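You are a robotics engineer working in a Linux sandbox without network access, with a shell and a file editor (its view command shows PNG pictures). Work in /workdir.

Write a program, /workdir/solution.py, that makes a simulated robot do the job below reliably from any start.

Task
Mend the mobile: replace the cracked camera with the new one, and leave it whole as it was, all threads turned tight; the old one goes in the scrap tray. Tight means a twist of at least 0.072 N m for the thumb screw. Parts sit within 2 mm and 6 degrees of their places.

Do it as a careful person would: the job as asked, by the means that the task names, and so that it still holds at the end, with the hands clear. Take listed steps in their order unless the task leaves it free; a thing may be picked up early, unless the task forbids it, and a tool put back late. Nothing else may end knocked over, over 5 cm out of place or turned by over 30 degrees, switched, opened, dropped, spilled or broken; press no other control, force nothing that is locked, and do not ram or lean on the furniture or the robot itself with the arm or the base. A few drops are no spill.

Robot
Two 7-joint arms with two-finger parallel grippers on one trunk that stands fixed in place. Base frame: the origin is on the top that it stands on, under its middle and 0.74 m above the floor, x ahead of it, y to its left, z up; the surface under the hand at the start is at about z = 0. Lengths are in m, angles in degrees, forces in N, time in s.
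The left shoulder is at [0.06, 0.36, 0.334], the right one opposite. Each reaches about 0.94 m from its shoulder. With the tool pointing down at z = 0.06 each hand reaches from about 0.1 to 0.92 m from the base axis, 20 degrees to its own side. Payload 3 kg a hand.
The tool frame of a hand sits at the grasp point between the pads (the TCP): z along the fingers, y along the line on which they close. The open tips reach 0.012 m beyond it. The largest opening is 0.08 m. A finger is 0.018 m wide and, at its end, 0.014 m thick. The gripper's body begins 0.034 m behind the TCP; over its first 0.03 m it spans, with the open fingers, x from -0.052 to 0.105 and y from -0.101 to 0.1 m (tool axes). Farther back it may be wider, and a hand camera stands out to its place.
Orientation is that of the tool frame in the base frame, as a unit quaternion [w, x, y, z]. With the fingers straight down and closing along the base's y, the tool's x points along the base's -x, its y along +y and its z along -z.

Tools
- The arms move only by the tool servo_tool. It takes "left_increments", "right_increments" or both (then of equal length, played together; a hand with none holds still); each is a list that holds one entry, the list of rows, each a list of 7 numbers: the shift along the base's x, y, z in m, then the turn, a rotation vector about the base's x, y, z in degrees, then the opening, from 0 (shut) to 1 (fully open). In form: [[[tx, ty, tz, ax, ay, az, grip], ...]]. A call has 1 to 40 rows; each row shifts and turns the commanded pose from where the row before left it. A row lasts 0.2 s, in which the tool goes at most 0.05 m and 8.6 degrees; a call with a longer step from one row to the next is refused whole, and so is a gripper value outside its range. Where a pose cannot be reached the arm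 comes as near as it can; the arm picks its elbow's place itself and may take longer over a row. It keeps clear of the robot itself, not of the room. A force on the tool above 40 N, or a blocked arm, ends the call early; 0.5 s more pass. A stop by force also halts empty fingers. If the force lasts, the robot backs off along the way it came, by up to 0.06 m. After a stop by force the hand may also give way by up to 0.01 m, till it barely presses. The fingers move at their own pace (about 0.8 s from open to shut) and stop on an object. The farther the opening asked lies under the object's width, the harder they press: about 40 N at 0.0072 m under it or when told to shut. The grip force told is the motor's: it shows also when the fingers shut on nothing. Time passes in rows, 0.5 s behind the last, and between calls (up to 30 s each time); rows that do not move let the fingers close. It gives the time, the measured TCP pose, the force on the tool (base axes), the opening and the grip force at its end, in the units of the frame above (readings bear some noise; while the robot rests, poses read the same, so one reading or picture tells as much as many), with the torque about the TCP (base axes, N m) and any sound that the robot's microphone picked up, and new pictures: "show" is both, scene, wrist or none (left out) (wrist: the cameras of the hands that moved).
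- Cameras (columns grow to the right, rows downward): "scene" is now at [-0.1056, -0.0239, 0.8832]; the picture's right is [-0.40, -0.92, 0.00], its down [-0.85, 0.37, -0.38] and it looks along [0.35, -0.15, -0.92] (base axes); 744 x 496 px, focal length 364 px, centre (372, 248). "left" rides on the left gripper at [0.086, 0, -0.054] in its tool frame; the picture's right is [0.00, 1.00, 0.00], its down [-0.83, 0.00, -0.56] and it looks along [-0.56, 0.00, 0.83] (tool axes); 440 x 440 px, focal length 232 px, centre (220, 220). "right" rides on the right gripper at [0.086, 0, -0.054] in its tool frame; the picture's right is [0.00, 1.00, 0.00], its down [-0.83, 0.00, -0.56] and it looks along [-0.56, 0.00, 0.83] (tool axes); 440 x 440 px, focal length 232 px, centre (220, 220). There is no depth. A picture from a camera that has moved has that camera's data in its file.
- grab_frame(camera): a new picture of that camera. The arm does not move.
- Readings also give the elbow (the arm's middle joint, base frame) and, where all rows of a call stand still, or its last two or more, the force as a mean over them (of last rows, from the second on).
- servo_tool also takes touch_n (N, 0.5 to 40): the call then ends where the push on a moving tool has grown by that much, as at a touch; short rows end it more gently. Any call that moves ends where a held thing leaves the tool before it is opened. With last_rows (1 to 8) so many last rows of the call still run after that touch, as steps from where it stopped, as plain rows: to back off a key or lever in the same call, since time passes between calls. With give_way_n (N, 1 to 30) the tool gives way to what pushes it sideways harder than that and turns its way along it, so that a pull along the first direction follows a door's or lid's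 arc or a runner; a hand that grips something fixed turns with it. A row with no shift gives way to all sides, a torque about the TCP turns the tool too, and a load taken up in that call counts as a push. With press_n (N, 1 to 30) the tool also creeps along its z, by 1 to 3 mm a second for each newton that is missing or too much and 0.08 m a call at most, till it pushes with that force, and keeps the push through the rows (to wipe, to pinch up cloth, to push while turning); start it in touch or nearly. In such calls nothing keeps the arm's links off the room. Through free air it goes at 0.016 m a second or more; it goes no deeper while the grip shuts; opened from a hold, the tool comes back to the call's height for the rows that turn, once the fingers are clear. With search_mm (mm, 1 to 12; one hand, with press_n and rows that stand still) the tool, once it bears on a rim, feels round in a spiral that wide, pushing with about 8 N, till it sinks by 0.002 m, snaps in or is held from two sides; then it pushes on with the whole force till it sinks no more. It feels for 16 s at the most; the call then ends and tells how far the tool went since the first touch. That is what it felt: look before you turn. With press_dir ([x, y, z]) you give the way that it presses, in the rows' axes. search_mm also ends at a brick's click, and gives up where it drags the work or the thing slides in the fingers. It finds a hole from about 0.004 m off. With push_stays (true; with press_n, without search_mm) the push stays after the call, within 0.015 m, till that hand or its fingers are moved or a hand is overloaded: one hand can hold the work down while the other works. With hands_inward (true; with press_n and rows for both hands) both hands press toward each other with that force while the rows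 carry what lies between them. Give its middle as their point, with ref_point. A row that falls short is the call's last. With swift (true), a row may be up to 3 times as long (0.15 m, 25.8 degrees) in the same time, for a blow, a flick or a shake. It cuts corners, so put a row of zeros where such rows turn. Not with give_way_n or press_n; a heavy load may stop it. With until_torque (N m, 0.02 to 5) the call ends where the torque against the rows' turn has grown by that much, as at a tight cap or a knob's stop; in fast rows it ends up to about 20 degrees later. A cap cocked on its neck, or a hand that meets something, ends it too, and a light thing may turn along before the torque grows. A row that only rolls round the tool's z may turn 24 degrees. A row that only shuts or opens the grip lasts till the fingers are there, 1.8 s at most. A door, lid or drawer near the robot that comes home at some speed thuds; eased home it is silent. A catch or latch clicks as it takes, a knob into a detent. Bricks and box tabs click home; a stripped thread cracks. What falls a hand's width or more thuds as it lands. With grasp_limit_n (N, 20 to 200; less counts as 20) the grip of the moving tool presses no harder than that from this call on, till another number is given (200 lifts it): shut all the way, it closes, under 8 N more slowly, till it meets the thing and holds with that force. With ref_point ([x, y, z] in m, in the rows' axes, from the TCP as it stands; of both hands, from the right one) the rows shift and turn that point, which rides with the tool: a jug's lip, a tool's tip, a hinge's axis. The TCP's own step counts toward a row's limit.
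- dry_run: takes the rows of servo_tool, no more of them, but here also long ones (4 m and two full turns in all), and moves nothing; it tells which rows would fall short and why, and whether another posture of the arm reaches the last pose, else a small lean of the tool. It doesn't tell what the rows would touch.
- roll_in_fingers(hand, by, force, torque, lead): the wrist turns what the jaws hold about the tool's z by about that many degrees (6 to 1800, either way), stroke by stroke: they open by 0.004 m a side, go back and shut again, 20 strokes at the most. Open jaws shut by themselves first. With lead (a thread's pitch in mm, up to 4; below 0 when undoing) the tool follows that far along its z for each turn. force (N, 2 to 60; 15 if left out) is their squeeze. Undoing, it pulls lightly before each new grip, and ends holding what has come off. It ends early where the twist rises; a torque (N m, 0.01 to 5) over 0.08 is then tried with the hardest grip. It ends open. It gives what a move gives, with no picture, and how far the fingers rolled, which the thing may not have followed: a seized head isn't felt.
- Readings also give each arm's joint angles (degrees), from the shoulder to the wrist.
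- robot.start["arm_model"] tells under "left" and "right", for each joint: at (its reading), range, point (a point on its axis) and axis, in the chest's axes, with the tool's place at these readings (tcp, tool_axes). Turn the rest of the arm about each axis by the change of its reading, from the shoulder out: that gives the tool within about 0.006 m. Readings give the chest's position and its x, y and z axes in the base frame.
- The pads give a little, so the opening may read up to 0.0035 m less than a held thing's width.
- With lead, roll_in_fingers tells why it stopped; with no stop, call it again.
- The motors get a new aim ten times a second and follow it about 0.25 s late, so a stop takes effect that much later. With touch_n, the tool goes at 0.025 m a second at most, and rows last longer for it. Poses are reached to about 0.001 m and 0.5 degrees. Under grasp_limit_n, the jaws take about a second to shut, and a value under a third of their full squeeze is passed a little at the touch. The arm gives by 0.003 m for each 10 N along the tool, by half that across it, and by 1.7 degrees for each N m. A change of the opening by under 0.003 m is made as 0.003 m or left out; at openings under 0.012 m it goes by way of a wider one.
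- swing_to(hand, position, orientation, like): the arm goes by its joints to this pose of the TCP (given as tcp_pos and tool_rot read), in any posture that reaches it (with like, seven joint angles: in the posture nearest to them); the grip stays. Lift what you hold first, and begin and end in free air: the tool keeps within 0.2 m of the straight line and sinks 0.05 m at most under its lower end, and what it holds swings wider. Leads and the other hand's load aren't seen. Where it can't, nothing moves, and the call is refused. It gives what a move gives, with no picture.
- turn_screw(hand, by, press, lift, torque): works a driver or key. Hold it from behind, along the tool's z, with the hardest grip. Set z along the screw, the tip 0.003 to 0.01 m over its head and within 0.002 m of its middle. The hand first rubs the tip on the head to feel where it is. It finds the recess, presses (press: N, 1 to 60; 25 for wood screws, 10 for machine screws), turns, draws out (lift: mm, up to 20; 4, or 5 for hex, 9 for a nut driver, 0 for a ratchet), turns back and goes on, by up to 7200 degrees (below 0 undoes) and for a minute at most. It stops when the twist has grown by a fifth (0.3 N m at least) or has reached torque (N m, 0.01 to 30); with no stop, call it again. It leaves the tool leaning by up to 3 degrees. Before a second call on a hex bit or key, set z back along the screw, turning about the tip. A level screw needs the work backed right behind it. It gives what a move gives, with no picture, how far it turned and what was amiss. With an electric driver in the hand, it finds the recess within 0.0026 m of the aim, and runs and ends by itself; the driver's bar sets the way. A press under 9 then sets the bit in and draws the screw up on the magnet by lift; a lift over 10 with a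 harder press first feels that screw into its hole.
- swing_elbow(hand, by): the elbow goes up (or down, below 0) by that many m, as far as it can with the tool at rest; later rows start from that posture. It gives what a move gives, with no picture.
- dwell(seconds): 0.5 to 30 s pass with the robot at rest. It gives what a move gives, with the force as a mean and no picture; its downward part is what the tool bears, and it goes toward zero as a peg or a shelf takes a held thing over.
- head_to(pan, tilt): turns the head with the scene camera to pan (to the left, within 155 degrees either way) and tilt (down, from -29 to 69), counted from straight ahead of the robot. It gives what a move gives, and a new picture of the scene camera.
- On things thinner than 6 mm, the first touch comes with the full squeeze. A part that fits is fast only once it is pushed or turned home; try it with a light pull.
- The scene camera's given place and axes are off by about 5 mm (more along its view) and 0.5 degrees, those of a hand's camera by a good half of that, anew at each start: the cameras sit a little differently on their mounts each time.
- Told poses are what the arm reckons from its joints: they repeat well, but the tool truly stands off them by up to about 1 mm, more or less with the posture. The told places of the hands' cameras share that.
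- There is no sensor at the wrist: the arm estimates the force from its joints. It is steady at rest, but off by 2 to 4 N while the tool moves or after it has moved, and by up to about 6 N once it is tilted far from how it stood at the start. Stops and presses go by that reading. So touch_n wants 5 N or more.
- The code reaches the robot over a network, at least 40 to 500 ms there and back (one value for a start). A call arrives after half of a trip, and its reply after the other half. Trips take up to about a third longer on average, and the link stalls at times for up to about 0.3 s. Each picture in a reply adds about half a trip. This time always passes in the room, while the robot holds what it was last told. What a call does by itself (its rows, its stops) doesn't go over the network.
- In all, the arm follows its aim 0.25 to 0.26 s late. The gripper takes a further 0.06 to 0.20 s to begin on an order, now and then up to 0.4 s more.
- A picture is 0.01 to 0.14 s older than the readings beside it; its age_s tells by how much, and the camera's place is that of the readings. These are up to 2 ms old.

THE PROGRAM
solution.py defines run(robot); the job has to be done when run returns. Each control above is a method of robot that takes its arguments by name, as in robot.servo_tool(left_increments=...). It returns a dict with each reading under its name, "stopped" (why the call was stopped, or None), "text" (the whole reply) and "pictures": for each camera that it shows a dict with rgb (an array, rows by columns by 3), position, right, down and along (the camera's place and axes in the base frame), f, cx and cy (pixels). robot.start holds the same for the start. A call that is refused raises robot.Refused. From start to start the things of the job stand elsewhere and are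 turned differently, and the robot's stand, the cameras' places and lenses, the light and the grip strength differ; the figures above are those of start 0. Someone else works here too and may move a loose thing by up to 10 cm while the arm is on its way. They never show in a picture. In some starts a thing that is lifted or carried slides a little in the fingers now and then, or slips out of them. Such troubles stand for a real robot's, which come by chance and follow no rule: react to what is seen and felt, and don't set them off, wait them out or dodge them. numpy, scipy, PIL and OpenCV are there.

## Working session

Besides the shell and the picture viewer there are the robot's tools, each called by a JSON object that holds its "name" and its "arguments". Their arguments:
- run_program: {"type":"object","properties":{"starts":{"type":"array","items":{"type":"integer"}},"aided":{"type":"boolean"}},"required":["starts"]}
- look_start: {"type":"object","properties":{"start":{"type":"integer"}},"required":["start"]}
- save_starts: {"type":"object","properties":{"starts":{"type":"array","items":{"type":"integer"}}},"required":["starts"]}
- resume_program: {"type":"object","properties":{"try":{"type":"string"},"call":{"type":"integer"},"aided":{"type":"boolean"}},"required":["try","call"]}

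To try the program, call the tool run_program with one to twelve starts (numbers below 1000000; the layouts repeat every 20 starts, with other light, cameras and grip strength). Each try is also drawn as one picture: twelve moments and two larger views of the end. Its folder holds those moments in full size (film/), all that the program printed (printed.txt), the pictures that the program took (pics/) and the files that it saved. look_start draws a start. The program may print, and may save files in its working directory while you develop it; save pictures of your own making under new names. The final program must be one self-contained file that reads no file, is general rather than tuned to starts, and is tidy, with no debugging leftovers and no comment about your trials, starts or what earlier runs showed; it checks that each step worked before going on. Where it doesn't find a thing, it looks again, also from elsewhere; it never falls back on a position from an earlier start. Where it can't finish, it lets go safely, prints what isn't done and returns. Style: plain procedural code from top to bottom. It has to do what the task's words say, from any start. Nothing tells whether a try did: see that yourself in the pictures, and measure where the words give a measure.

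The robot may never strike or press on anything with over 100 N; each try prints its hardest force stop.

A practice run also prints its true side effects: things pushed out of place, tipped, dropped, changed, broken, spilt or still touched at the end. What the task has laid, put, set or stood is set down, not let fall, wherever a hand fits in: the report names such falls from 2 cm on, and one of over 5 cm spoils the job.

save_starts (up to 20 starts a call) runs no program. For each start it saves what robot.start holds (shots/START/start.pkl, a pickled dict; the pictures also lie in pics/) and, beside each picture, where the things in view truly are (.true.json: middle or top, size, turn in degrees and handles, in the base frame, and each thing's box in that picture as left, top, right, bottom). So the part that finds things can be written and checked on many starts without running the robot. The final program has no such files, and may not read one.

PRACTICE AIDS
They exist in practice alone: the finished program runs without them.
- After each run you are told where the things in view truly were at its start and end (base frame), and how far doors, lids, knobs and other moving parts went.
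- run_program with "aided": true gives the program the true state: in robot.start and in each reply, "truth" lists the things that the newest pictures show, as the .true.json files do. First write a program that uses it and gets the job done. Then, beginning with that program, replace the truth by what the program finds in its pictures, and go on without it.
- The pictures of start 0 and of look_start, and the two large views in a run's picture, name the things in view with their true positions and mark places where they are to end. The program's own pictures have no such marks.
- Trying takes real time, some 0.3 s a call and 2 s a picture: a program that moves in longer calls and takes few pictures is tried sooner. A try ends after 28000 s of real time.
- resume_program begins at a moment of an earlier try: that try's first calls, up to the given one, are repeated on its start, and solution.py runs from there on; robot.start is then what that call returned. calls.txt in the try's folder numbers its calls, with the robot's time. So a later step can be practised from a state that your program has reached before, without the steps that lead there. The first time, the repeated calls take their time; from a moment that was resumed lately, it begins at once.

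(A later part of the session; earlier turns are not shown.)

```bash
cd /workdir && grep -v "^ *[0-9.]*   #" runs/016_start25/trace.txt | cut -c1-190 | sed -n '14,200p'; grep '!!' runs/016_start25/trace.txt | cut -c1-260; tail -5 runs/016_start25/trace.txt | cut -c1-200
```

```text
 198.6 = free_spot [294.0 200.6 23.0 | -88.9 0.0 0.0]
 202.9 v14 find_near pick<take_off_cover cover [294.2 31.3 32.1 | -89.4 -0.1 0.1] 0.95 true [([0.295, 0.031], 0.032, -90.0, 0)]
 210.3 v15 find_near check_load<pick<take_off_cover cover [294.1 32.1 57.7 | -89.3 0.0 0.1] 0.91 true [([0.295, 0.031], 0.058, -90.0, 0)]
 210.3 = check_load (True, '[1.3 -0.1 1.2 | -179.9 0.2 -0.1]')
 214.1 v16 find_near check_load<carry<set_down cover [294.4 199.8 56.7 | -89.3 0.1 0.1] 0.81 true [([0.295, 0.199], 0.057, -90.0, 0)]
 214.1 = check_load (True, '[1.3 -0.1 1.2 | -180.0 0.3 -0.1]')
 222.9 = set_down (True, '[294.0 200.6 23.0 | -88.9 0.0 0.0]')
 225.2 v17 spot seek<take_off_cover cover [294.1 200.7 23.4 | -88.8 -0.1 0.2] 0.99 true [([0.295, 0.2], 0.023, -89.0, 0)]
 236.1 v18 spot seek<scrap_old_camera scrap tray [374.9 -191.4 10.0 | 90.5 0.0 0.0] 0.00 true [([0.375, -0.19], 0.028, -90.0, 0)]
 240.5 v19 find_near pick<scrap_old_camera cracked camera [294.8 -1.1 29.2 | -89.7 0.0 0.0] 0.85 true [([0.295, -0.002], 0.028, -90.0, 0)]
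 247.3 v20 find_near check_load<pick<scrap_old_camera cracked camera [294.4 -4.0 52.4 | -89.6 -1.6 0.2] 0.87 true [([0.294, -0.002], 0.053, -90.0, 0)]
 247.3 = check_load (True, '[2.2 0.1 -4.8 | 0.1 -1.3 -0.1]')
 251.2 = check_load (False, '[2.2 0.1 -4.8 | 0.1 -1.3 -0.1]')
 253.5 v22 spot seek<scrap_old_camera cracked camera [361.5 -115.5 19.0 | -33.9 0.0 0.0] 0.85 true [([0.361, -0.115], 0.019, -34.0, 0)]
 256.2 v23 spot seek<scrap_old_camera scrap tray [374.9 -189.4 10.0 | 90.5 0.0 0.0] 0.00 true [([0.375, -0.19], 0.028, -90.0, 0)]
 261.7 v24 find_near pick<scrap_old_camera cracked camera [361.2 -115.5 18.9 | -33.7 0.0 0.0] 0.83 true [([0.361, -0.115], 0.019, -34.0, 0)]
 268.7 v25 find_near check_load<pick<scrap_old_camera cracked camera [360.0 -117.5 52.2 | -124.3 -4.5 -0.9] 0.85 true [([0.361, -0.116], 0.054, -34.0, 0)]
 268.7 = check_load (True, '[1.9 0.1 -5.7 | -0.4 -4.3 -0.6]')
 274.3 v26 find_near check_load<carry<put_in_tray cracked camera [408.7 -188.7 53.1 | 1.1 2.9 0.8] 0.87 true [([0.407, -0.189], 0.055, 91.0, 5)]
 274.3 = check_load (True, '[1.9 0.1 -5.7 | -0.4 -4.3 -0.6]')
 275.6 v27 spot put_in_tray<scrap_old_camera scrap tray [382.9 -189.3 10.0 | 90.5 0.0 0.0] 0.00 true [([0.375, -0.19], 0.028, -90.0, 0)]
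 277.9 v28 find_near check_load<carry<set_down cracked camera [374.8 -189.8 53.4 | 0.8 0.2 1.2] 0.88 true [([0.372, -0.19], 0.056, 91.0, 5)]
 277.9 = check_load (True, '[1.9 0.1 -5.7 | -0.4 -4.3 -0.6]')
 285.9 = set_down (True, '[374.9 -189.4 23.0 | 0.5 0.0 0.0]')
 289.2 v29 spot seek<scrap_old_camera cracked camera [373.8 -191.2 19.0 | 1.4 0.0 0.0] 0.81 true [([0.372, -0.191], 0.023, 92.0, 0)]
 291.7 v30 spot seek<scrap_old_camera scrap tray [374.9 -189.4 10.0 | 90.5 0.0 0.0] 0.00 true [([0.375, -0.19], 0.028, -90.0, 0)]
 296.4 v31 spot seek<seat_new_camera new camera [204.0 -111.8 19.0 | 9.1 0.0 0.0] 0.85 true [([0.204, -0.112], 0.019, -80.0, 0)]
 299.8 v32 match look_inside<seat_new_camera open mobile [294.6 30.4 32.0 | -89.8 0.0 0.0] 0.82 true [([0.294, 0.03], 0.029, -90.0, 0)]
 303.5 v33 find_near pick<seat_new_camera new camera [204.1 -111.4 19.3 | 9.7 0.0 0.0] 0.87 true [([0.204, -0.112], 0.019, -80.0, 0)]
 310.9 v34 find_near check_load<pick<seat_new_camera new camera [204.4 -114.0 53.1 | -80.5 -4.9 -0.6] 0.88 true [([0.204, -0.112], 0.054, -80.0, 0)]
 310.9 = check_load (True, '[2.5 0.0 -3.6 | -0.1 -4.8 -0.2]')
 314.4 v35 find_near check_load<carry<set_down new camera [294.7 -2.3 52.8 | -89.8 0.2 -0.1] 0.87 true [([0.295, 0.0], 0.055, -89.0, 5)]
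 314.4 = check_load (True, '[2.5 0.0 -3.6 | -0.1 -4.8 -0.2]')
 321.7 = set_down (True, '[294.7 -2.6 28.0 | -89.8 0.0 0.0]')
 324.1 v36 match look_inside<camera_is_seated<seat_new_camera open mobile [294.8 30.8 32.0 | -89.8 0.0 0.0] 0.79 true [([0.295, 0.031], 0.029, -90.0, 0)]
 324.1 v36 match camera_is_seated<seat_new_camera new camera [295.1 -1.8 28.0 | -90.2 0.0 0.0] 0.87 true [([0.295, -0.002], 0.028, -90.0, 0)]
 324.1 = camera_is_seated True
 333.6 v37 match look_inside<camera_is_seated<put_on_cover open mobile [294.4 28.2 32.0 | -89.2 0.0 0.0] 0.63 true [([0.295, 0.031], 0.029, -90.0, 0)]
 333.6 v37 match camera_is_seated<put_on_cover new camera [294.9 -0.9 28.0 | -89.5 0.0 0.0] 0.88 true [([0.295, -0.002], 0.028, -90.0, 0)]
 333.6 = camera_is_seated False
 336.1 v38 spot seek<seat_new_camera<put_on_cover new camera [295.2 -3.1 32.0 | -89.7 0.0 0.0] 0.88 true [([0.295, -0.002], 0.028, -90.0, 0)]
 338.8 v39 match look_inside<seat_new_camera<put_on_cover open mobile [294.3 27.5 32.0 | -89.3 0.0 0.0] 0.67 true [([0.295, 0.031], 0.029, -90.0, 0)]
 342.1 v40 find_near pick<seat_new_camera<put_on_cover new camera [294.6 -1.1 28.1 | -89.3 0.0 0.0] 0.87 true [([0.295, -0.002], 0.028, -90.0, 0)]
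 344.3 v41 find_near pick<seat_new_camera<put_on_cover new camera [294.6 -1.5 28.3 | -89.3 0.0 0.0] 1.00 true [([0.295, -0.002], 0.028, -90.0, 0)]
 351.5 v42 find_near check_load<pick<seat_new_camera new camera [294.9 1.1 52.9 | 90.9 -4.6 0.2] 0.83 true [([0.295, -0.002], 0.054, -89.0, 1)]
 351.5 = check_load (True, '[2.0 -0.1 -4.5 | -0.2 -4.7 0.2]')
 353.8 v43 find_near check_load<carry<set_down new camera [294.7 -5.5 52.3 | 91.0 -1.0 0.9] 0.85 true [([0.295, -0.009], 0.054, -89.0, 5)]
 353.8 = check_load (True, '[2.0 -0.1 -4.5 | -0.2 -4.7 0.2]')
 361.0 = set_down (True, '[294.7 -5.5 28.0 | 90.7 0.0 0.0]')
 364.4 v44 match look_inside<camera_is_seated<seat_new_camera open mobile [294.9 27.8 32.0 | -89.0 0.0 0.0] 0.64 true [([0.295, 0.031], 0.029, -89.0, 0)]
 364.4 v44 match camera_is_seated<seat_new_camera<put_on_cover new camera None 0.52 true [([0.295, -0.008], 0.033, -90.0, 20)]
 364.4 = camera_is_seated False
 366.8 v45 spot seek<seat_new_camera<put_on_cover new camera [293.7 3.2 19.0 | 89.1 0.0 0.0] 0.60 true [([0.295, -0.008], 0.033, -90.0, 20)]
 369.5 v46 match look_inside<seat_new_camera<put_on_cover open mobile None 0.56 true [([0.295, 0.031], 0.029, -89.0, 0)]
 371.6 v47 match look_inside<seat_new_camera<put_on_cover open mobile [294.5 31.6 32.0 | -88.9 0.0 0.0] 0.97 true [([0.295, 0.031], 0.029, -89.0, 0)]
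 374.8 v48 find_near pick<seat_new_camera<put_on_cover new camera [294.8 -2.4 28.9 | 90.4 14.0 0.3] 0.79 true [([0.295, -0.008], 0.033, -90.0, 20)]
 377.1 v49 find_near pick<seat_new_camera<put_on_cover new camera [294.4 -3.1 29.5 | 91.0 14.0 0.7] 0.75 true [([0.295, -0.008], 0.033, -90.0, 20)]
 379.6 v50 find_near pick<seat_new_camera<put_on_cover new camera [294.3 -2.4 28.6 | 89.8 14.0 -1.0] 0.79 true [([0.295, -0.008], 0.033, -90.0, 20)]
 386.6 v51 find_near check_load<pick<seat_new_camera new camera [294.3 8.6 55.4 | 89.7 3.3 1.5] 0.62 true [([0.294, -0.007], 0.059, -94.0, 20)]
 386.6 = check_load (True, '[12.0 0.1 -2.1 | 3.2 3.3 1.9]')
 388.9 v52 find_near check_load<carry<set_down new camera [294.6 12.5 47.7 | 94.9 -19.8 1.8] 0.65 true [([0.296, -0.018], 0.055, -93.0, 16)]
 388.9 = check_load (True, '[26.0 1.2 -8.0 | 6.0 -16.6 3.8]')
 391.9 v53 find_near check_load<carry<set_down new camera None 0.54 true [([0.294, -0.03], 0.073, -99.0, 36)]
 391.9 = check_load (True, '[26.0 1.2 -8.0 | 6.0 -16.6 3.8]')
 398.8 = set_down (True, '[295.1 -1.4 28.0 | 91.1 0.0 0.0]')
 401.3 v54 match look_inside<camera_is_seated<seat_new_camera open mobile [294.2 28.2 32.0 | -89.2 0.0 0.0] 0.68 true [([0.295, 0.031], 0.029, -90.0, 0)]
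 401.3 v54 match camera_is_seated<seat_new_camera<put_on_cover new camera None 0.13 true [([0.295, -0.045], 0.024, -25.0, 90)]
 401.3 = camera_is_seated False
 403.7 v55 spot seek<seat_new_camera<put_on_cover new camera None 0.40 true [([0.295, -0.045], 0.024, -25.0, 90)]
 408.1 v56 spot seek<seat_new_camera<put_on_cover new camera None 0.42 true [([0.295, -0.045], 0.024, -25.0, 90)]
 413.3 v57 spot seek<seat_new_camera<put_on_cover new camera None 0.50 true [([0.295, -0.045], 0.024, -25.0, 90)]
 418.5 v58 spot seek<seat_new_camera<put_on_cover new camera None 0.52 true [([0.295, -0.045], 0.024, -25.0, 90)]
 428.1 v59 spot seek<seat_new_camera<put_on_cover new camera None 0.38 true [([0.295, -0.045], 0.024, -25.0, 90)]
 433.0 v60 spot seek<seat_new_camera<put_on_cover new camera None 0.40 true [([0.295, -0.045], 0.024, -25.0, 90)]
 442.1 v61 spot seek<seat_new_camera<put_on_cover new camera None 0.44 true [([0.295, -0.045], 0.024, -25.0, 90)]
 447.1 v62 spot seek<seat_new_camera<put_on_cover new camera None 0.73 true [([0.295, -0.045], 0.024, -25.0, 90)]
 220.3   #99 move<set_down<take_off_cover r [0.2939, 0.1996, 0.0222] w 0.0574 F [0.1, -0.2, 0.3] J [66, 39, 1, 112, -1, 29, -23] !! stopped in row 22 (right hand): the force on the tool changed by as much as was asked; the commanded pose now lies on the row's 
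 250.1   #121 move<carry<put_in_tray l [0.3785, -0.1425, 0.0589] w 0.0 F [0.7, 0.0, -0.5] J [62, 33, -4, 116, 6, 32, 31] !! stopped in row 9 (left hand): the held thing left the tool; the commanded pose is now the measured one
 283.7   #149 move<set_down<put_in_tray l [0.3737, -0.19, 0.0282] w 0.0171 F [1.2, 0.1, 0.4] J [68, 43, -8, 104, 15, 38, 50] !! stopped in row 20 (left hand): the force on the tool changed by as much as was asked; the commanded pose now lies on the row's line,
 319.4   #179 move<set_down<seat_new_camera l [0.295, -0.0013, 0.0332] w 0.0171 F [0.5, -1.6, 2.2] J [58, 21, -1, 146, -8, 18, -25] !! stopped in row 17 (left hand): the force on the tool changed by as much as was asked; the commanded pose now lies on the row'
 358.3   #214 move<set_down<seat_new_camera r [0.2946, -0.0071, 0.0352] w 0.0171 F [0.9, -1.6, 1.0] J [59, 20, -2, 147, -8, 17, -27] !! stopped in row 15 (right hand): the force on the tool changed by as much as was asked; the commanded pose now lies on the ro
 396.5   #253 move<set_down<seat_new_camera r [0.2928, -0.0235, 0.0463] w 0.0174 F [-0.3, -1.2, 0.5] J [70, 18, -11, 144, -17, 31, -10] !! stopped in row 14 (right hand): the force on the tool changed by as much as was asked; the commanded pose now lies on the
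 446.0   #286 move<reach<travel r [0.3738, -0.2721, 0.1297] w 0.08 F [-0.5, -0.8, -0.6] J [36, -13, -24, 169, -13, 23, -6] 
 447.1 v62 spot seek<seat_new_camera<put_on_cover new camera None 0.73 true [([0.295, -0.045], 0.024, -25.0, 90)]
 448.7   #289 move<reach<rise_to r [0.3734, -0.2716, 0.1703] w 0.08 F [-0.3, -0.4, 0.1] J [34, -22, -22, 168, -15, 33, -4] 
 450.6   #290 swing<park<travel r [0.4502, -0.3605, 0.4501] w 0.08 F [-0.6, -0.8, -0.6] J [0, -31, 0, 132, 0, 79, 0] 
 451.6   #291 swing<park<withdraw l [0.4201, 0.4798, 0.4503] w 0.0798 F [0.7, -0.4, -0.4] J [-20, -32, 1, 133, 1, 80, -19] 
```

```bash
cd /workdir && wc -l src/*.py && cat src/a_see.py
```

```text
  316 src/a_see.py
  269 src/b_move.py
  303 src/c_job.py
  888 src/final.py
   74 src/hook.py
 1850 total
"""Mends the mobile: swaps its cracked camera for the new one and screws it shut again.

Poses are 4 x 4 matrices in the base frame. A thing's pose lies in the middle of its top, with x
along its length. A hand's pose lies at the TCP, with z up the fingers, y along the line on which
they close and the camera on the side of -x.
"""
import cv2
import numpy as np
from scipy.ndimage import map_coordinates
from scipy.optimize import least_squares
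from scipy.spatial.transform import Rotation

# Heights and sizes in m. Places on the mobile count from the middle of the closed cover's top.
MAT_Z, TRAY_FLOOR_Z, COVER_Z = 0.006, 0.010, 0.032
SCREW_X, HEAD_HEIGHT, THREAD_LENGTH, PITCH = 0.0555, 0.009, 0.004, 0.0007
POCKET_X, POCKET_Z = 0.033, -0.004
CARRY_Z = 0.040     # underside of a carried thing
TRAVEL_Z = 0.075    # TCP of an empty hand on its way
SEARCH_Z = 0.13     # TCP of a hand that looks for a thing
SWING_Z = 0.22      # TCP where an arm swings in or out
TWIST = 0.12        # N m to which a thumb screw is turned; it is tight from 0.072 on
TRIES = 5

FINGER_TIP = 0.012
TCP_IN_CAMERA = np.array([0.0, 0.0404, 0.0939])
TOOL_TO_HAND = np.diag([-1.0, 1.0, -1.0])
HAND_OUTLINE = [(x, side * y, 0.034) for x, y in ((0.052, 0.02), (0.03, 0.1), (-0.03, 0.1), (-0.125, 0.04))
                for side in (-1, 1)]
ROBOT_COLUMNS = [((0.01, 0.0), 0.06), ((0.06, 0.36), 0.1), ((0.06, -0.36), 0.1)]


class Unfinished(Exception):
    """The job cannot go on."""


# ---------------------------------------------------------------- geometry

def frame(x=0.0, y=0.0, z=0.0, yaw=0.0, pitch=0.0, roll=0.0):
    pose = np.eye(4)
    pose[:3, :3] = Rotation.from_euler('ZYX', [yaw, pitch, roll], degrees=True).as_matrix()
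    pose[:3, 3] = x, y, z
    return pose


def placed(pose, points):
    return np.asarray(points) @ pose[:3, :3].T + pose[:3, 3]


def yaw_of(pose):
    return np.degrees(np.arctan2(pose[1, 0], pose[0, 0]))


def tilt_of(pose):
    return np.degrees(np.arccos(min(1.0, pose[2, 2])))


def level(pose, z):
    """The same place and heading, upright at the height z."""
    return frame(pose[0, 3], pose[1, 3], z, yaw_of(pose))


def raised(pose, by):
    return frame(z=by) @ pose


def wrapped(angle):
    return (angle + 180) % 360 - 180


def apart(a, b):
    """The distance of two poses, seen from above."""
    return np.linalg.norm(a[:2, 3] - b[:2, 3])


def close_to(a, b, distance, angle):
    turn = Rotation.from_matrix(a[:3, :3].T @ b[:3, :3])
    return np.linalg.norm(a[:3, 3] - b[:3, 3]) <= distance and np.degrees(turn.magnitude()) <= angle


def turned_like(pose, model, period):
    """Of the poses that a symmetry makes alike, the one that heads most nearly as the model does."""
    return pose @ frame(yaw=period * round((yaw_of(model) - yaw_of(pose)) / period))


# ---------------------------------------------------------------- things
# A thing is known by its edge points (x, y, z, and the way to the brighter side in x and y), the
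# colour channel that shows them, the turn after which it looks the same, and the ways it can lie.

def box_edges(x, half_x, half_y, z=0.0, step=0.003, corner=0.001, bright=1):
    rows = []
    for side in (-1, 1):
        for t in np.linspace(corner - half_y, half_y - corner, round(2 * half_y / step)):
            rows.append([x + side * half_x, t, z, -side * bright, 0])
        for t in np.linspace(corner - half_x, half_x - corner, round(2 * half_x / step)):
            rows.append([x + t, side * half_y, z, 0, -side * bright])
    return np.array(rows)


def disc_edges(radius, count):
    angles = np.arange(count) * 2 * np.pi / count
    outward = np.c_[np.cos(angles), np.sin(angles)]
    return np.c_[radius * outward, np.zeros(count), -outward]


RED, BLUE = 0, 2
FLAT, ANY_WAY = ('x', 'y', 'yaw'), ('x', 'y', 'z', 'yaw', 'pitch', 'roll')
COVER = dict(
    name='cover', channel=RED, period=360, free=ANY_WAY,
    width=0.058, height=0.017, opening=1.0, grip_z=-0.001, hover=0.05,
    edges=np.vstack([box_edges(0, 0.066, 0.029, step=0.004, corner=0.003),
                     box_edges(POCKET_X, 0.011, 0.011, corner=0.004, bright=-1)]
                    + [box_edges(0.008 * k - 0.04, 0.002, 0.022, step=0.006, corner=0.002, bright=-1)
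                       for k in range(7)]))
OPEN_MOBILE = dict(
    name='open mobile', channel=RED, period=360, free=FLAT,
    edges=np.vstack([box_edges(side * SCREW_X, 0.0052, 0.0052, z=-0.003, step=0.0012) for side in (-1, 1)]
                    + [box_edges(-0.018, 0.027, 0.019, z=-0.005, step=0.004, corner=0.002)]))
NEW_CAMERA = dict(
    name='new camera', channel=RED, period=90, free=FLAT + ('z',),
    width=0.018, height=0.013, opening=0.36, grip_z=0.0035, hover=0.035,
    edges=np.vstack([box_edges(0, 0.0089, 0.0089, z=-0.0008, step=0.0025, corner=0.002),
                     box_edges(0, 0.00785, 0.00785, step=0.0025, corner=0.0015, bright=-1)]))
OLD_CAMERA = dict(NEW_CAMERA, name='cracked camera')
SCREW = dict(
    name='thumb screw', channel=BLUE, period=1, free=('y', 'z'),
    width=0.015, opening=0.3, edges=disc_edges(0.0073, 32))
TRAY = dict(name='scrap tray', length=0.100, width=0.074)


# ---------------------------------------------------------------- seeing

def make_view(picture, tcp=None, mount=np.zeros(6)):
    """A picture in linear light, with its camera. Mount corrects the camera's told place and axes."""
    axes = np.array([picture['right'], picture['down'], picture['along']]).T
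    eye = np.array(picture['position']) if tcp is None else tcp - axes @ TCP_IN_CAMERA
    return dict(rgb=(np.asarray(picture['rgb'], np.float32) / 255) ** 2.2, axes=axes, eye=eye, mount=mount,
                f=picture['f'], centre=np.array([picture['cx'], picture['cy']]) - 0.5)


def project(view, points):
    eye = view['eye'] + view['axes'] @ view['mount'][:3]
    ahead = (points - eye) @ view['axes'] @ Rotation.from_rotvec(view['mount'][3:]).as_matrix()
    return view['centre'] + view['f'] * ahead[..., :2] / np.maximum(ahead[..., 2:], 1e-3)


def from_above(view, image, plane, cells, size):
    """The image as laid on a plane, in a square grid round its origin: values, points, what is in view."""
    x, y = np.meshgrid(*[size * np.arange(-cells, cells + 1)] * 2)
    points = placed(plane, np.dstack([x, y, np.zeros_like(x)]))
    pixels = np.clip(project(view, points), -9, 9999).astype(np.float32)
    inside = ((pixels > 0) & (pixels < np.array(image.shape[1::-1]) - 1)).all(-1)
    return cv2.remap(image, pixels, None, cv2.INTER_LINEAR, borderMode=cv2.BORDER_REPLICATE), points, inside


def scan(view, thing, plane, reach, turn=180, size=0.001, count=1):
    """The best matches of a thing on a plane, within reach of its origin and turn of its x axis."""
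    edges = thing['edges']
    radius = int(np.hypot(edges[:, 0], edges[:, 1]).max() / size) + 2
    cells = int(reach / size)
    image = np.log(view['rgb'][..., thing['channel']] + 0.005) / 2
    flat, _, inside = from_above(view, image, plane, cells + radius, size)
    flat = cv2.GaussianBlur(flat, (0, 0), 0.8)
    rise_x, rise_y = cv2.Sobel(flat, cv2.CV_32F, 1, 0) / 8, cv2.Sobel(flat, cv2.CV_32F, 0, 1) / 8
    weight = (inside / (np.hypot(rise_x, rise_y) + 0.04) / len(edges)).astype(np.float32)
    rise_x, rise_y = rise_x * weight, rise_y * weight
    span = 2 * cells + 1
    best, best_yaw = np.full((span, span), -1, np.float32), np.zeros((span, span))
    step = np.degrees(1.5 / radius)
    steps = int(min(turn, thing['period'] / 2) / step + 0.5)
    for yaw in step * np.arange(-steps, steps + 1):
        turned = frame(yaw=yaw)[:2, :2].T
        score = np.zeros_like(best)
        for (i, j), (a, b) in zip(np.round(edges[:, :2] @ turned / size).astype(int) + radius,
                                  np.float32(edges[:, 3:] @ turned)):
            score += a * rise_x[j:j + span, i:i + span] + b * rise_y[j:j + span, i:i + span]
        best_yaw[score > best] = yaw
        best = np.maximum(best, score)
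    matches = []
    for _ in range(count):
        j, i = np.unravel_index(best.argmax(), best.shape)
        matches.append((float(best[j, i]), plane @ frame((i - cells) * size, (j - cells) * size, 0, best_yaw[j, i])))
        cv2.circle(best, (int(i), int(j)), radius // 2, -1, -1)
    return matches


def find_edges(view, thing, pose, reach):
    """Where a thing's edges show within reach pixels of where the pose puts them: points, pixels, normals."""
    image, edges = view['rgb'][..., thing['channel']], thing['edges']
    brighter = 1e-4 * np.c_[edges[:, 3:], np.zeros(len(edges))]
    pixels = project(view, placed(pose, edges[:, :3]))
    across = project(view, placed(pose, edges[:, :3] + brighter)) - pixels
    along = project(view, placed(pose, edges[:, :3] + np.cross([0, 0, 1], brighter))) - pixels
    along /= np.linalg.norm(along, axis=1, keepdims=True) + 1e-12
    normals = along[:, ::-1] * [1, -1]
    normals *= np.sign((normals * across).sum(1, keepdims=True))
    offsets = np.arange(-reach - 1, reach + 1.01, 0.5)
    samples = (pixels[:, None, None] + offsets[:, None, None] * normals[:, None, None]
               + np.array([[-0.8], [0], [0.8]]) * along[:, None, None])
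    profile = map_coordinates(image, [samples[..., 1], samples[..., 0]], order=1, mode='nearest').mean(2)
    rise = (profile[:, 3:-1] + profile[:, 4:] - profile[:, :-4] - profile[:, 1:-3]) / 2
    before, here, after, offsets = rise[:, :-2], rise[:, 1:-1], rise[:, 2:], offsets[3:-3]
    peaks = (here >= before) & (here > after) & (here > 0.002 + 0.1 * profile[:, 3:-3])
    chosen = np.argmax(peaks * np.sqrt(abs(here)) * np.exp(-0.5 * (offsets / reach) ** 2), axis=1)
    at = np.arange(len(edges)), chosen
    shifts = offsets[chosen] + 0.25 * (before - after)[at] / np.minimum((before - 2 * here + after)[at], -1e-9)
    seen = peaks[at] & ((pixels > 2) & (pixels < np.array(image.shape[::-1]) - 3)).all(1)
    return edges[seen, :3], (pixels + shifts[:, None] * normals)[seen], normals[seen]


def misfit(view, pose, found):
    points, pixels, normals = found
    return ((project(view, placed(pose, points)) - pixels) * normals).sum(1)


def fit(view, thing, pose, free):
    """Moves a pose till the thing's edges lie on the picture's. Returns it and the share of edges that do."""
    units = np.array([0.001 if len(name) == 1 else 1.0 for name in free])

    def moved(change):
        return pose @ frame(**dict(zip(free, change * units)))

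    for reach in (4, 3, 2, 1.5):
        found = find_edges(view, thing, pose, reach)
        pose = moved(least_squares(lambda change: np.r_[misfit(view, moved(change), found), 0.05 * change],
                                   np.zeros(len(free)), loss='cauchy', f_scale=reach / 4).x)
    return pose, (abs(misfit(view, pose, found)) < 0.8).sum() / len(thing['edges'])


def match(view, thing, guesses, free=None, share=0.62):
    """The thing's pose if the picture shows it near one of these poses, else None."""
    starts = sorted((scan(view, thing, guess, 0.015, 8)[0] for guess in guesses), key=lambda start: -start[0])
    fits = [fit(view, thing, pose, free or thing['free']) for _, pose in starts[:3]]
    pose, seen = max(fits, key=lambda result: result[1])
    return pose if seen >= share else None


def round_about(pose):
    """Guesses for a thing that may lie higher, lower or more aslant than this."""
    leans = [(0, 0)] + [lean for side in (-1, 1) for lean in ((7 * side, 0), (14 * side, 0), (0, 18 * side))]
    return [pose @ frame(z=z, pitch=pitch, roll=roll) for z in (0, -0.007, 0.007) for pitch, roll in leans]


def is_yellow(rgb):
    return (rgb[..., 0] > 4 * rgb[..., 2] + 0.02) & (rgb[..., 1] > 0.3 * rgb[..., 0])


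def is_red(rgb):
    return rgb[..., 0] > 4 * np.maximum(rgb[..., 1], rgb[..., 2]) + 0.005


def is_teal(rgb):
    return np.minimum(rgb[..., 1], rgb[..., 2]) > 1.35 * rgb[..., 0] + 0.002


def patches(view, has_colour, plane, least_area):
    """Patches of a colour on a plane, the nearest to its origin first: pose, length and width of each."""
    size = 0.002
    rgb, points, inside = from_above(view, view['rgb'], plane, 220, size)
    mask = cv2.morphologyEx(np.uint8(inside & has_colour(rgb)), cv2.MORPH_CLOSE, np.ones((5, 5), np.uint8))
    count, labels, stats, _ = cv2.connectedComponentsWithStats(mask)
    found = []
    for label in range(1, count):
        if stats[label, cv2.CC_STAT_AREA] * size ** 2 >= least_area:
            (x, y), (a, b), yaw = cv2.minAreaRect(np.float32(1000 * points[labels == label][:, :2]))
            pose = frame(x / 1000, y / 1000, plane[2, 3], yaw + 90 * (b > a))
            found.append((pose, max(a, b) / 1000, min(a, b) / 1000))
    return sorted(found, key=lambda patch: apart(patch[0], plane))


def spot(view, thing, around):
    """The pose of a thing anywhere in a picture, or None."""
    if thing is TRAY:
        for pose, length, width in patches(view, is_red, level(around, 0.024), 0.003):
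            if -0.008 < length - TRAY['length'] < 0.03 and -0.008 < width - TRAY['width'] < 0.03:
                return level(pose, TRAY_FLOOR_Z)
    elif thing is COVER:
        for pose, _, _ in patches(view, is_yellow, level(around, 0.028), 0.002)[:3]:
            pose = match(view, COVER, round_about(pose) + round_about(pose @ frame(yaw=180)), share=0.75)
            if pose is not None and 0.01 < pose[2, 3] < 0.055 and tilt_of(pose) < 35:
                return pose
    else:
        starts = [start for z in (0.019, 0.032) for start in scan(view, thing, level(around, z), 0.16, count=4)]
        for _, pose in sorted(starts, key=lambda start: -start[0]):
            pose, seen = fit(view, thing, pose, FLAT)
            if seen >= 0.55 and is_cracked(view, pose) == (thing is OLD_CAMERA):
                return pose
    return None


def is_cracked(view, camera):
    """Cracks are white and meet on the lens; a whole lens shows no more red than the glass round it."""
    red, points, _ = from_above(view, view['rgb'][..., RED], camera, 13, 0.0005)
    radius = np.linalg.norm(points - camera[:3, 3], axis=-1)
    return bool(red[radius < 0.003].mean() > 1.3 * red[radius > 0.0045].mean() + 0.01)


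def calibrate(views, cover):
    """The camera's mount and the cover's pose that agree with all these views of the closed cover, or None."""
    found = []
    for view in views:
        pose = match(view, COVER, [raised(cover, z) for z in (-0.006, 0, 0.006)], share=0.75)
        if pose is None:
            return None
        found.append(find_edges(view, COVER, pose, 1.5))

    def unpacked(values):
        return (np.r_[values[:3] / 1000, np.radians(values[3:6])],
                level(cover, COVER_Z) @ frame(values[6] / 1000, values[7] / 1000, 0, values[8]))

    def misfits(values):
        mount, pose = unpacked(values)
        return np.concatenate([misfit(dict(view, mount=mount), pose, edges) for view, edges in zip(views, found)]
                              + [2 * values[3:6]])

    result = least_squares(misfits, np.zeros(9), loss='soft_l1', f_scale=0.5)
    return unpacked(result.x) if np.median(abs(result.fun)) < 0.6 else None
```

```bash
cd /workdir && cat src/b_move.py
```

```text
# ---------------------------------------------------------------- moving

def make_arm(robot, side):
    sign = 1 if side == 'right' else -1
    arm = dict(robot=robot, side=side, sign=sign, shoulder=frame(0.06, -0.36 * sign),
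               home=frame(0.45, -0.36, 0.45) if side == 'right' else frame(0.42, 0.48, 0.45),
               parked=False, grip=1.0, mount=np.zeros(6), load=None, in_hand=None)
    read(arm, robot.start)
    return arm


def read(arm, reply):
    """Takes over a reply's readings, and returns why the call was stopped."""
    w, x, y, z = reply[arm['side'] + '_tool_rot']
    arm['pose'] = frame(*reply[arm['side'] + '_tcp_pos'])
    arm['pose'][:3, :3] = Rotation.from_quat([x, y, z, w]).as_matrix() @ TOOL_TO_HAND
    arm['width'] = reply[arm['side'] + '_gripper_width']
    return reply.get('stopped')


def look(arm):
    read(arm, arm['robot'].dwell(seconds=0.5))
    picture = arm['robot'].grab_frame(camera=arm['side'])['pictures'][arm['side']]
    return make_view(picture, arm['pose'][:3, 3], arm['mount'])


def servo(arm, rows, **options):
    """Plays rows. True if nothing stopped them."""
    rows = [[float(value) for value in row] for row in rows]
    for first in range(0, len(rows), 40):
        increments = {arm['side'] + '_increments': [rows[first:first + 40]]}
        arm['grip'] = rows[first:first + 40][-1][6]
        if read(arm, arm['robot'].servo_tool(**increments, **options)):
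            return False
    return True


def set_grip(arm, grip, **options):
    servo(arm, [[0, 0, 0, 0, 0, 0, grip]], **options)


def grips(arm, thing):
    return -0.003 < arm['width'] - thing['width'] < 0.002


def bearing(arm, hand):
    x, y = hand[:2, 3] - arm['shoulder'][:2, 3]
    return np.degrees(np.arctan2(y, x))


def easy_yaw(arm, hand):
    """The heading of a hand at this place with its wrist in the middle of its range."""
    return bearing(arm, hand) + 45 * arm['sign']


def wrist_yaw(arm, hand):
    """A hand's heading, counted the way round that the wrist can turn."""
    return easy_yaw(arm, hand) + wrapped(yaw_of(hand) - easy_yaw(arm, hand))


def move(arm, goal, grip=None, pace=0.04, **options):
    """Moves the hand straight to a pose, at most pace m a row. True if it got there."""
    start, grip = arm['pose'], arm['grip'] if grip is None else grip
    yaws = np.array([wrist_yaw(arm, start), wrist_yaw(arm, goal)])
    leans = np.array([Rotation.from_matrix((frame(yaw=-yaw_of(pose)) @ pose)[:3, :3]).as_rotvec(degrees=True)
                      for pose in (start, goal)])
    way = goal[:3, 3] - start[:3, 3]
    turn = abs(yaws[1] - yaws[0]) + np.linalg.norm(leans[1] - leans[0])
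    count = int(max(np.linalg.norm(way) / pace, turn / 8)) + 1
    rows, gone, heading = [], np.zeros(3), Rotation.from_matrix(start[:3, :3])
    for part in np.arange(1, count + 1) / count:
        wanted = (Rotation.from_euler('z', yaws @ [1 - part, part], degrees=True)
                  * Rotation.from_rotvec([1 - part, part] @ leans, degrees=True))
        shift = np.round(part * way - gone, 4)
        spin = np.round((wanted * heading.inv()).as_rotvec(degrees=True), 1)
        gone, heading = gone + shift, Rotation.from_rotvec(spin, degrees=True) * heading
        rows.append([*shift, *spin, grip])
    return servo(arm, rows, **options) and close_to(arm['pose'], goal, 0.005, 3)


def reach(arm, goal, grip=None):
    """A move through free air, which has to succeed."""
    if not (move(arm, goal, grip) or move(arm, goal, grip, pace=0.02)):
        raise Unfinished(f"the {arm['side']} hand does not get to {np.round(goal[:3, 3], 3)}")


def rise_to(arm, z):
    if arm['pose'][2, 3] < z - 0.003:
        reach(arm, raised(arm['pose'], z - arm['pose'][2, 3]))


def swing(arm, goal):
    """Swings the arm to a pose in free air, in a posture with its elbow up."""
    rise_to(arm, SWING_Z - 0.05)
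    x, y, z, w = Rotation.from_matrix(goal[:3, :3] @ TOOL_TO_HAND).as_quat().tolist()
    shoulder = float(arm['sign'] * bearing(arm, goal))
    posture = [shoulder, -10, 0, 145, 0, 45, float(shoulder - arm['sign'] * wrist_yaw(arm, goal))]
    read(arm, arm['robot'].swing_to(hand=arm['side'], position=goal[:3, 3].tolist(), orientation=[w, x, y, z],
                                    like=posture))
    if not close_to(arm['pose'], goal, 0.005, 3):
        reach(arm, goal)


def park(arm):
    if not arm['parked']:
        swing(arm, arm['home'])
        arm['parked'] = True


def travel(job, arm, goal, grip=None):
    """Takes a hand over all that lies on the mat to a pose; the other arm makes room first."""
    park(job['left'] if arm is job['right'] else job['right'])
    if arm['parked'] or goal[2, 3] >= SWING_Z:
        arm['parked'] = False
        swing(arm, level(goal, SWING_Z))
    if apart(arm['pose'], goal) > 0.01 or abs(wrapped(yaw_of(goal) - yaw_of(arm['pose']))) > 15:
        rise_to(arm, TRAVEL_Z)
        if goal[2, 3] < TRAVEL_Z:
            reach(arm, raised(goal, TRAVEL_Z - goal[2, 3]), grip)
    reach(arm, goal, grip)


def arm_for(job, place):
    """The arm to use at a place: the one that is out, if the place is neither too near nor too far for it."""
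    def awkwardness(arm):
        distance = apart(arm['shoulder'], place)
        return arm['load'] is None, max(0.31 - distance, distance - 0.78, 0), arm['parked']
    return min(job['left'], job['right'], key=awkwardness)


def handiness(job, arm, hand):
    """Higher for a pose with room round the hand and little twist in the wrist."""
    outline = placed(hand, HAND_OUTLINE)[:, :2]
    room = min([np.linalg.norm(outline - centre, axis=1).min() - radius for centre, radius in ROBOT_COLUMNS]
               + [job['back'] - outline[:, 0].max(), 0.04])
    twist = abs(wrist_yaw(arm, hand) - easy_yaw(arm, hand))
    return room - 0.0001 * twist - (twist > 145)


def finger_room(job, hand, opening):
    """How far the open fingers of a hand stay from what is known to lie about."""
    corners = [(x, side * (0.04 * opening + y), -FINGER_TIP)
               for x in (-0.009, 0, 0.009) for y in (0, 0.007, 0.014) for side in (-1, 1)]
    corners = placed(hand, corners)
    mobile = job['mobile']
    boxes = [(mobile @ frame(z=-0.013), 0.073, 0.036), (mobile @ frame(-0.018, 0, -0.005), 0.027, 0.019),
             (mobile @ frame(SCREW_X), 0.0052, 0.0052), (mobile @ frame(-SCREW_X), 0.0052, 0.0052),
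             (job['cover'], 0.066, 0.029), (level(job['scrap tray'], 0.028), 0.05, 0.037)]
    room = 1.0
    for top, half_x, half_y in boxes:
        x, y, z = placed(np.linalg.inv(top), corners).T
        room = min(room, np.max([abs(x) - half_x, abs(y) - half_y, z], axis=0).min())
    return room


# ---------------------------------------------------------------- finding and handling things

def seek(job, thing):
    """Finds a thing: first where it was seen last, then from all over the mat."""
    last = job[thing['name']]
    grid = [frame(job['mobile'][0, 3] + x, job['mobile'][1, 3] + y)
            for x in (-0.09, 0.08) for y in (-0.3, -0.15, 0, 0.15, 0.28)]
    for place in [last] + sorted(grid, key=lambda place: apart(place, last)):
        arm = arm_for(job, place)
        hands = [frame(*place[:2, 3], SEARCH_Z, yaw) for yaw in range(0, 360, 15)]
        travel(job, arm, max(hands, key=lambda hand: handiness(job, arm, hand)), None if arm['load'] else 1.0)
        pose = spot(look(arm), thing, place)
        if pose is not None:
            job[thing['name']] = pose
            return pose
    raise Unfinished(f"the {thing['name']} is nowhere to be seen")


def find_near(view, thing, pose, free=None, share=0.62):
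    """The pose of a thing that should be about there, or None."""
    found = match(view, thing, [pose], free, share + 0.12)
    if found is None:
        found = match(view, thing, round_about(pose), free, share)
    return None if found is None else turned_like(found, pose, thing['period'])


def resting(view, thing, pose):
    """A measured pose made exact, where it is that of a thing that lies flat on a known surface."""
    for top in (thing['height'] + MAT_Z, thing['height'], thing['height'] + TRAY_FLOOR_Z, COVER_Z + POCKET_Z):
        if thing is not COVER and abs(pose[2, 3] - top) < 0.002:
            return fit(view, thing, level(pose, top), FLAT)[0]
    return pose


def best_grip(job, arm, thing, pose):
    """The hand's pose for taking a thing, relative to the thing."""
    def merit(grip):
        room = 0 if thing is COVER else min(finger_room(job, pose @ grip, thing['opening']), 0.004)
        return handiness(job, arm, pose @ grip) + 10 * room
    return max((frame(z=thing['grip_z'], yaw=yaw) for yaw in range(0, 360, min(thing['period'], 180))), key=merit)


def pick(job, arm, thing):
    """Takes a thing from where it was just seen and lifts it clear. True if it is in the hand."""
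    for _ in range(3):
        aim = job[thing['name']]
        grip = best_grip(job, arm, thing, aim)
        travel(job, arm, aim @ grip @ frame(z=thing['hover']), thing['opening'])
        view = look(arm)
        pose = find_near(view, thing, aim)
        if pose is None:
            return False
        pose = job[thing['name']] = resting(view, thing, pose)
        if close_to(pose, aim, 0.004, 4):
            break
    reach(arm, pose @ grip @ frame(z=0.02))
    if move(arm, pose @ grip, pace=0.004, touch_n=9):
        set_grip(arm, 0, grasp_limit_n=30)
    if arm['grip'] > 0 or not grips(arm, thing):
        release(arm, thing)
        return False
    if thing is not COVER:
        pose, grip = pose @ frame(yaw=yaw_of(grip)), frame()
    x, _, z = (np.linalg.inv(arm['pose']) @ pose)[:3, 3]
    arm['load'], arm['in_hand'] = thing, frame(x, 0, z, yaw_of(grip))
    lowest = placed(pose, thing['edges'][:, :3])[:, 2].min() - thing['height']
    move(arm, raised(arm['pose'], max(CARRY_Z - lowest, 0.008)), pace=0.005)
    return check_load(job, arm)


def check_load(job, arm):
    """Looks how the held thing sits in the fingers now. False if it has left them."""
    view, thing = look(arm), arm['load']
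    expected = job[thing['name']] = arm['pose'] @ arm['in_hand']
    if not grips(arm, thing):
        arm['load'] = None
        return False
    pose = find_near(view, thing, expected, ANY_WAY, share=0.55)
    if pose is not None and (thing is COVER or not close_to(pose, expected, 0.0015, 5)):
        arm['in_hand'] = np.linalg.inv(arm['pose']) @ pose
    return True


def carry(job, arm, goal):
    """Carries the held thing, upright and low, till it hangs over a goal. False if it was lost."""
    over = level(goal, CARRY_Z + arm['load']['height'])
    for _ in range(3):
        move(arm, over @ np.linalg.inv(arm['in_hand']), pace=0.02)
        if not check_load(job, arm):
            return False
        if close_to(arm['pose'] @ arm['in_hand'], over, 0.002, 2):
            return True
    raise Unfinished(f"the {arm['load']['name']} cannot be brought to its place")


def set_down(job, arm, goal):
    """Carries the held thing to a goal, lowers it till it touches and lets go. False if it was lost on the way."""
    thing = arm['load']
    if not carry(job, arm, goal):
        return False
    hand = goal @ np.linalg.inv(arm['in_hand'])
    move(arm, raised(hand, arm['pose'][2, 3] - hand[2, 3] - 0.004))
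    move(arm, raised(hand, -0.008), pace=0.0015, touch_n=7)
    job[thing['name']], held = arm['pose'] @ arm['in_hand'], grips(arm, thing)
    release(arm, thing)
    return held


def release(arm, thing):
    set_grip(arm, thing['opening'])
    arm['load'] = None
    move(arm, arm['pose'] @ frame(z=thing['hover']), pace=0.015)
```

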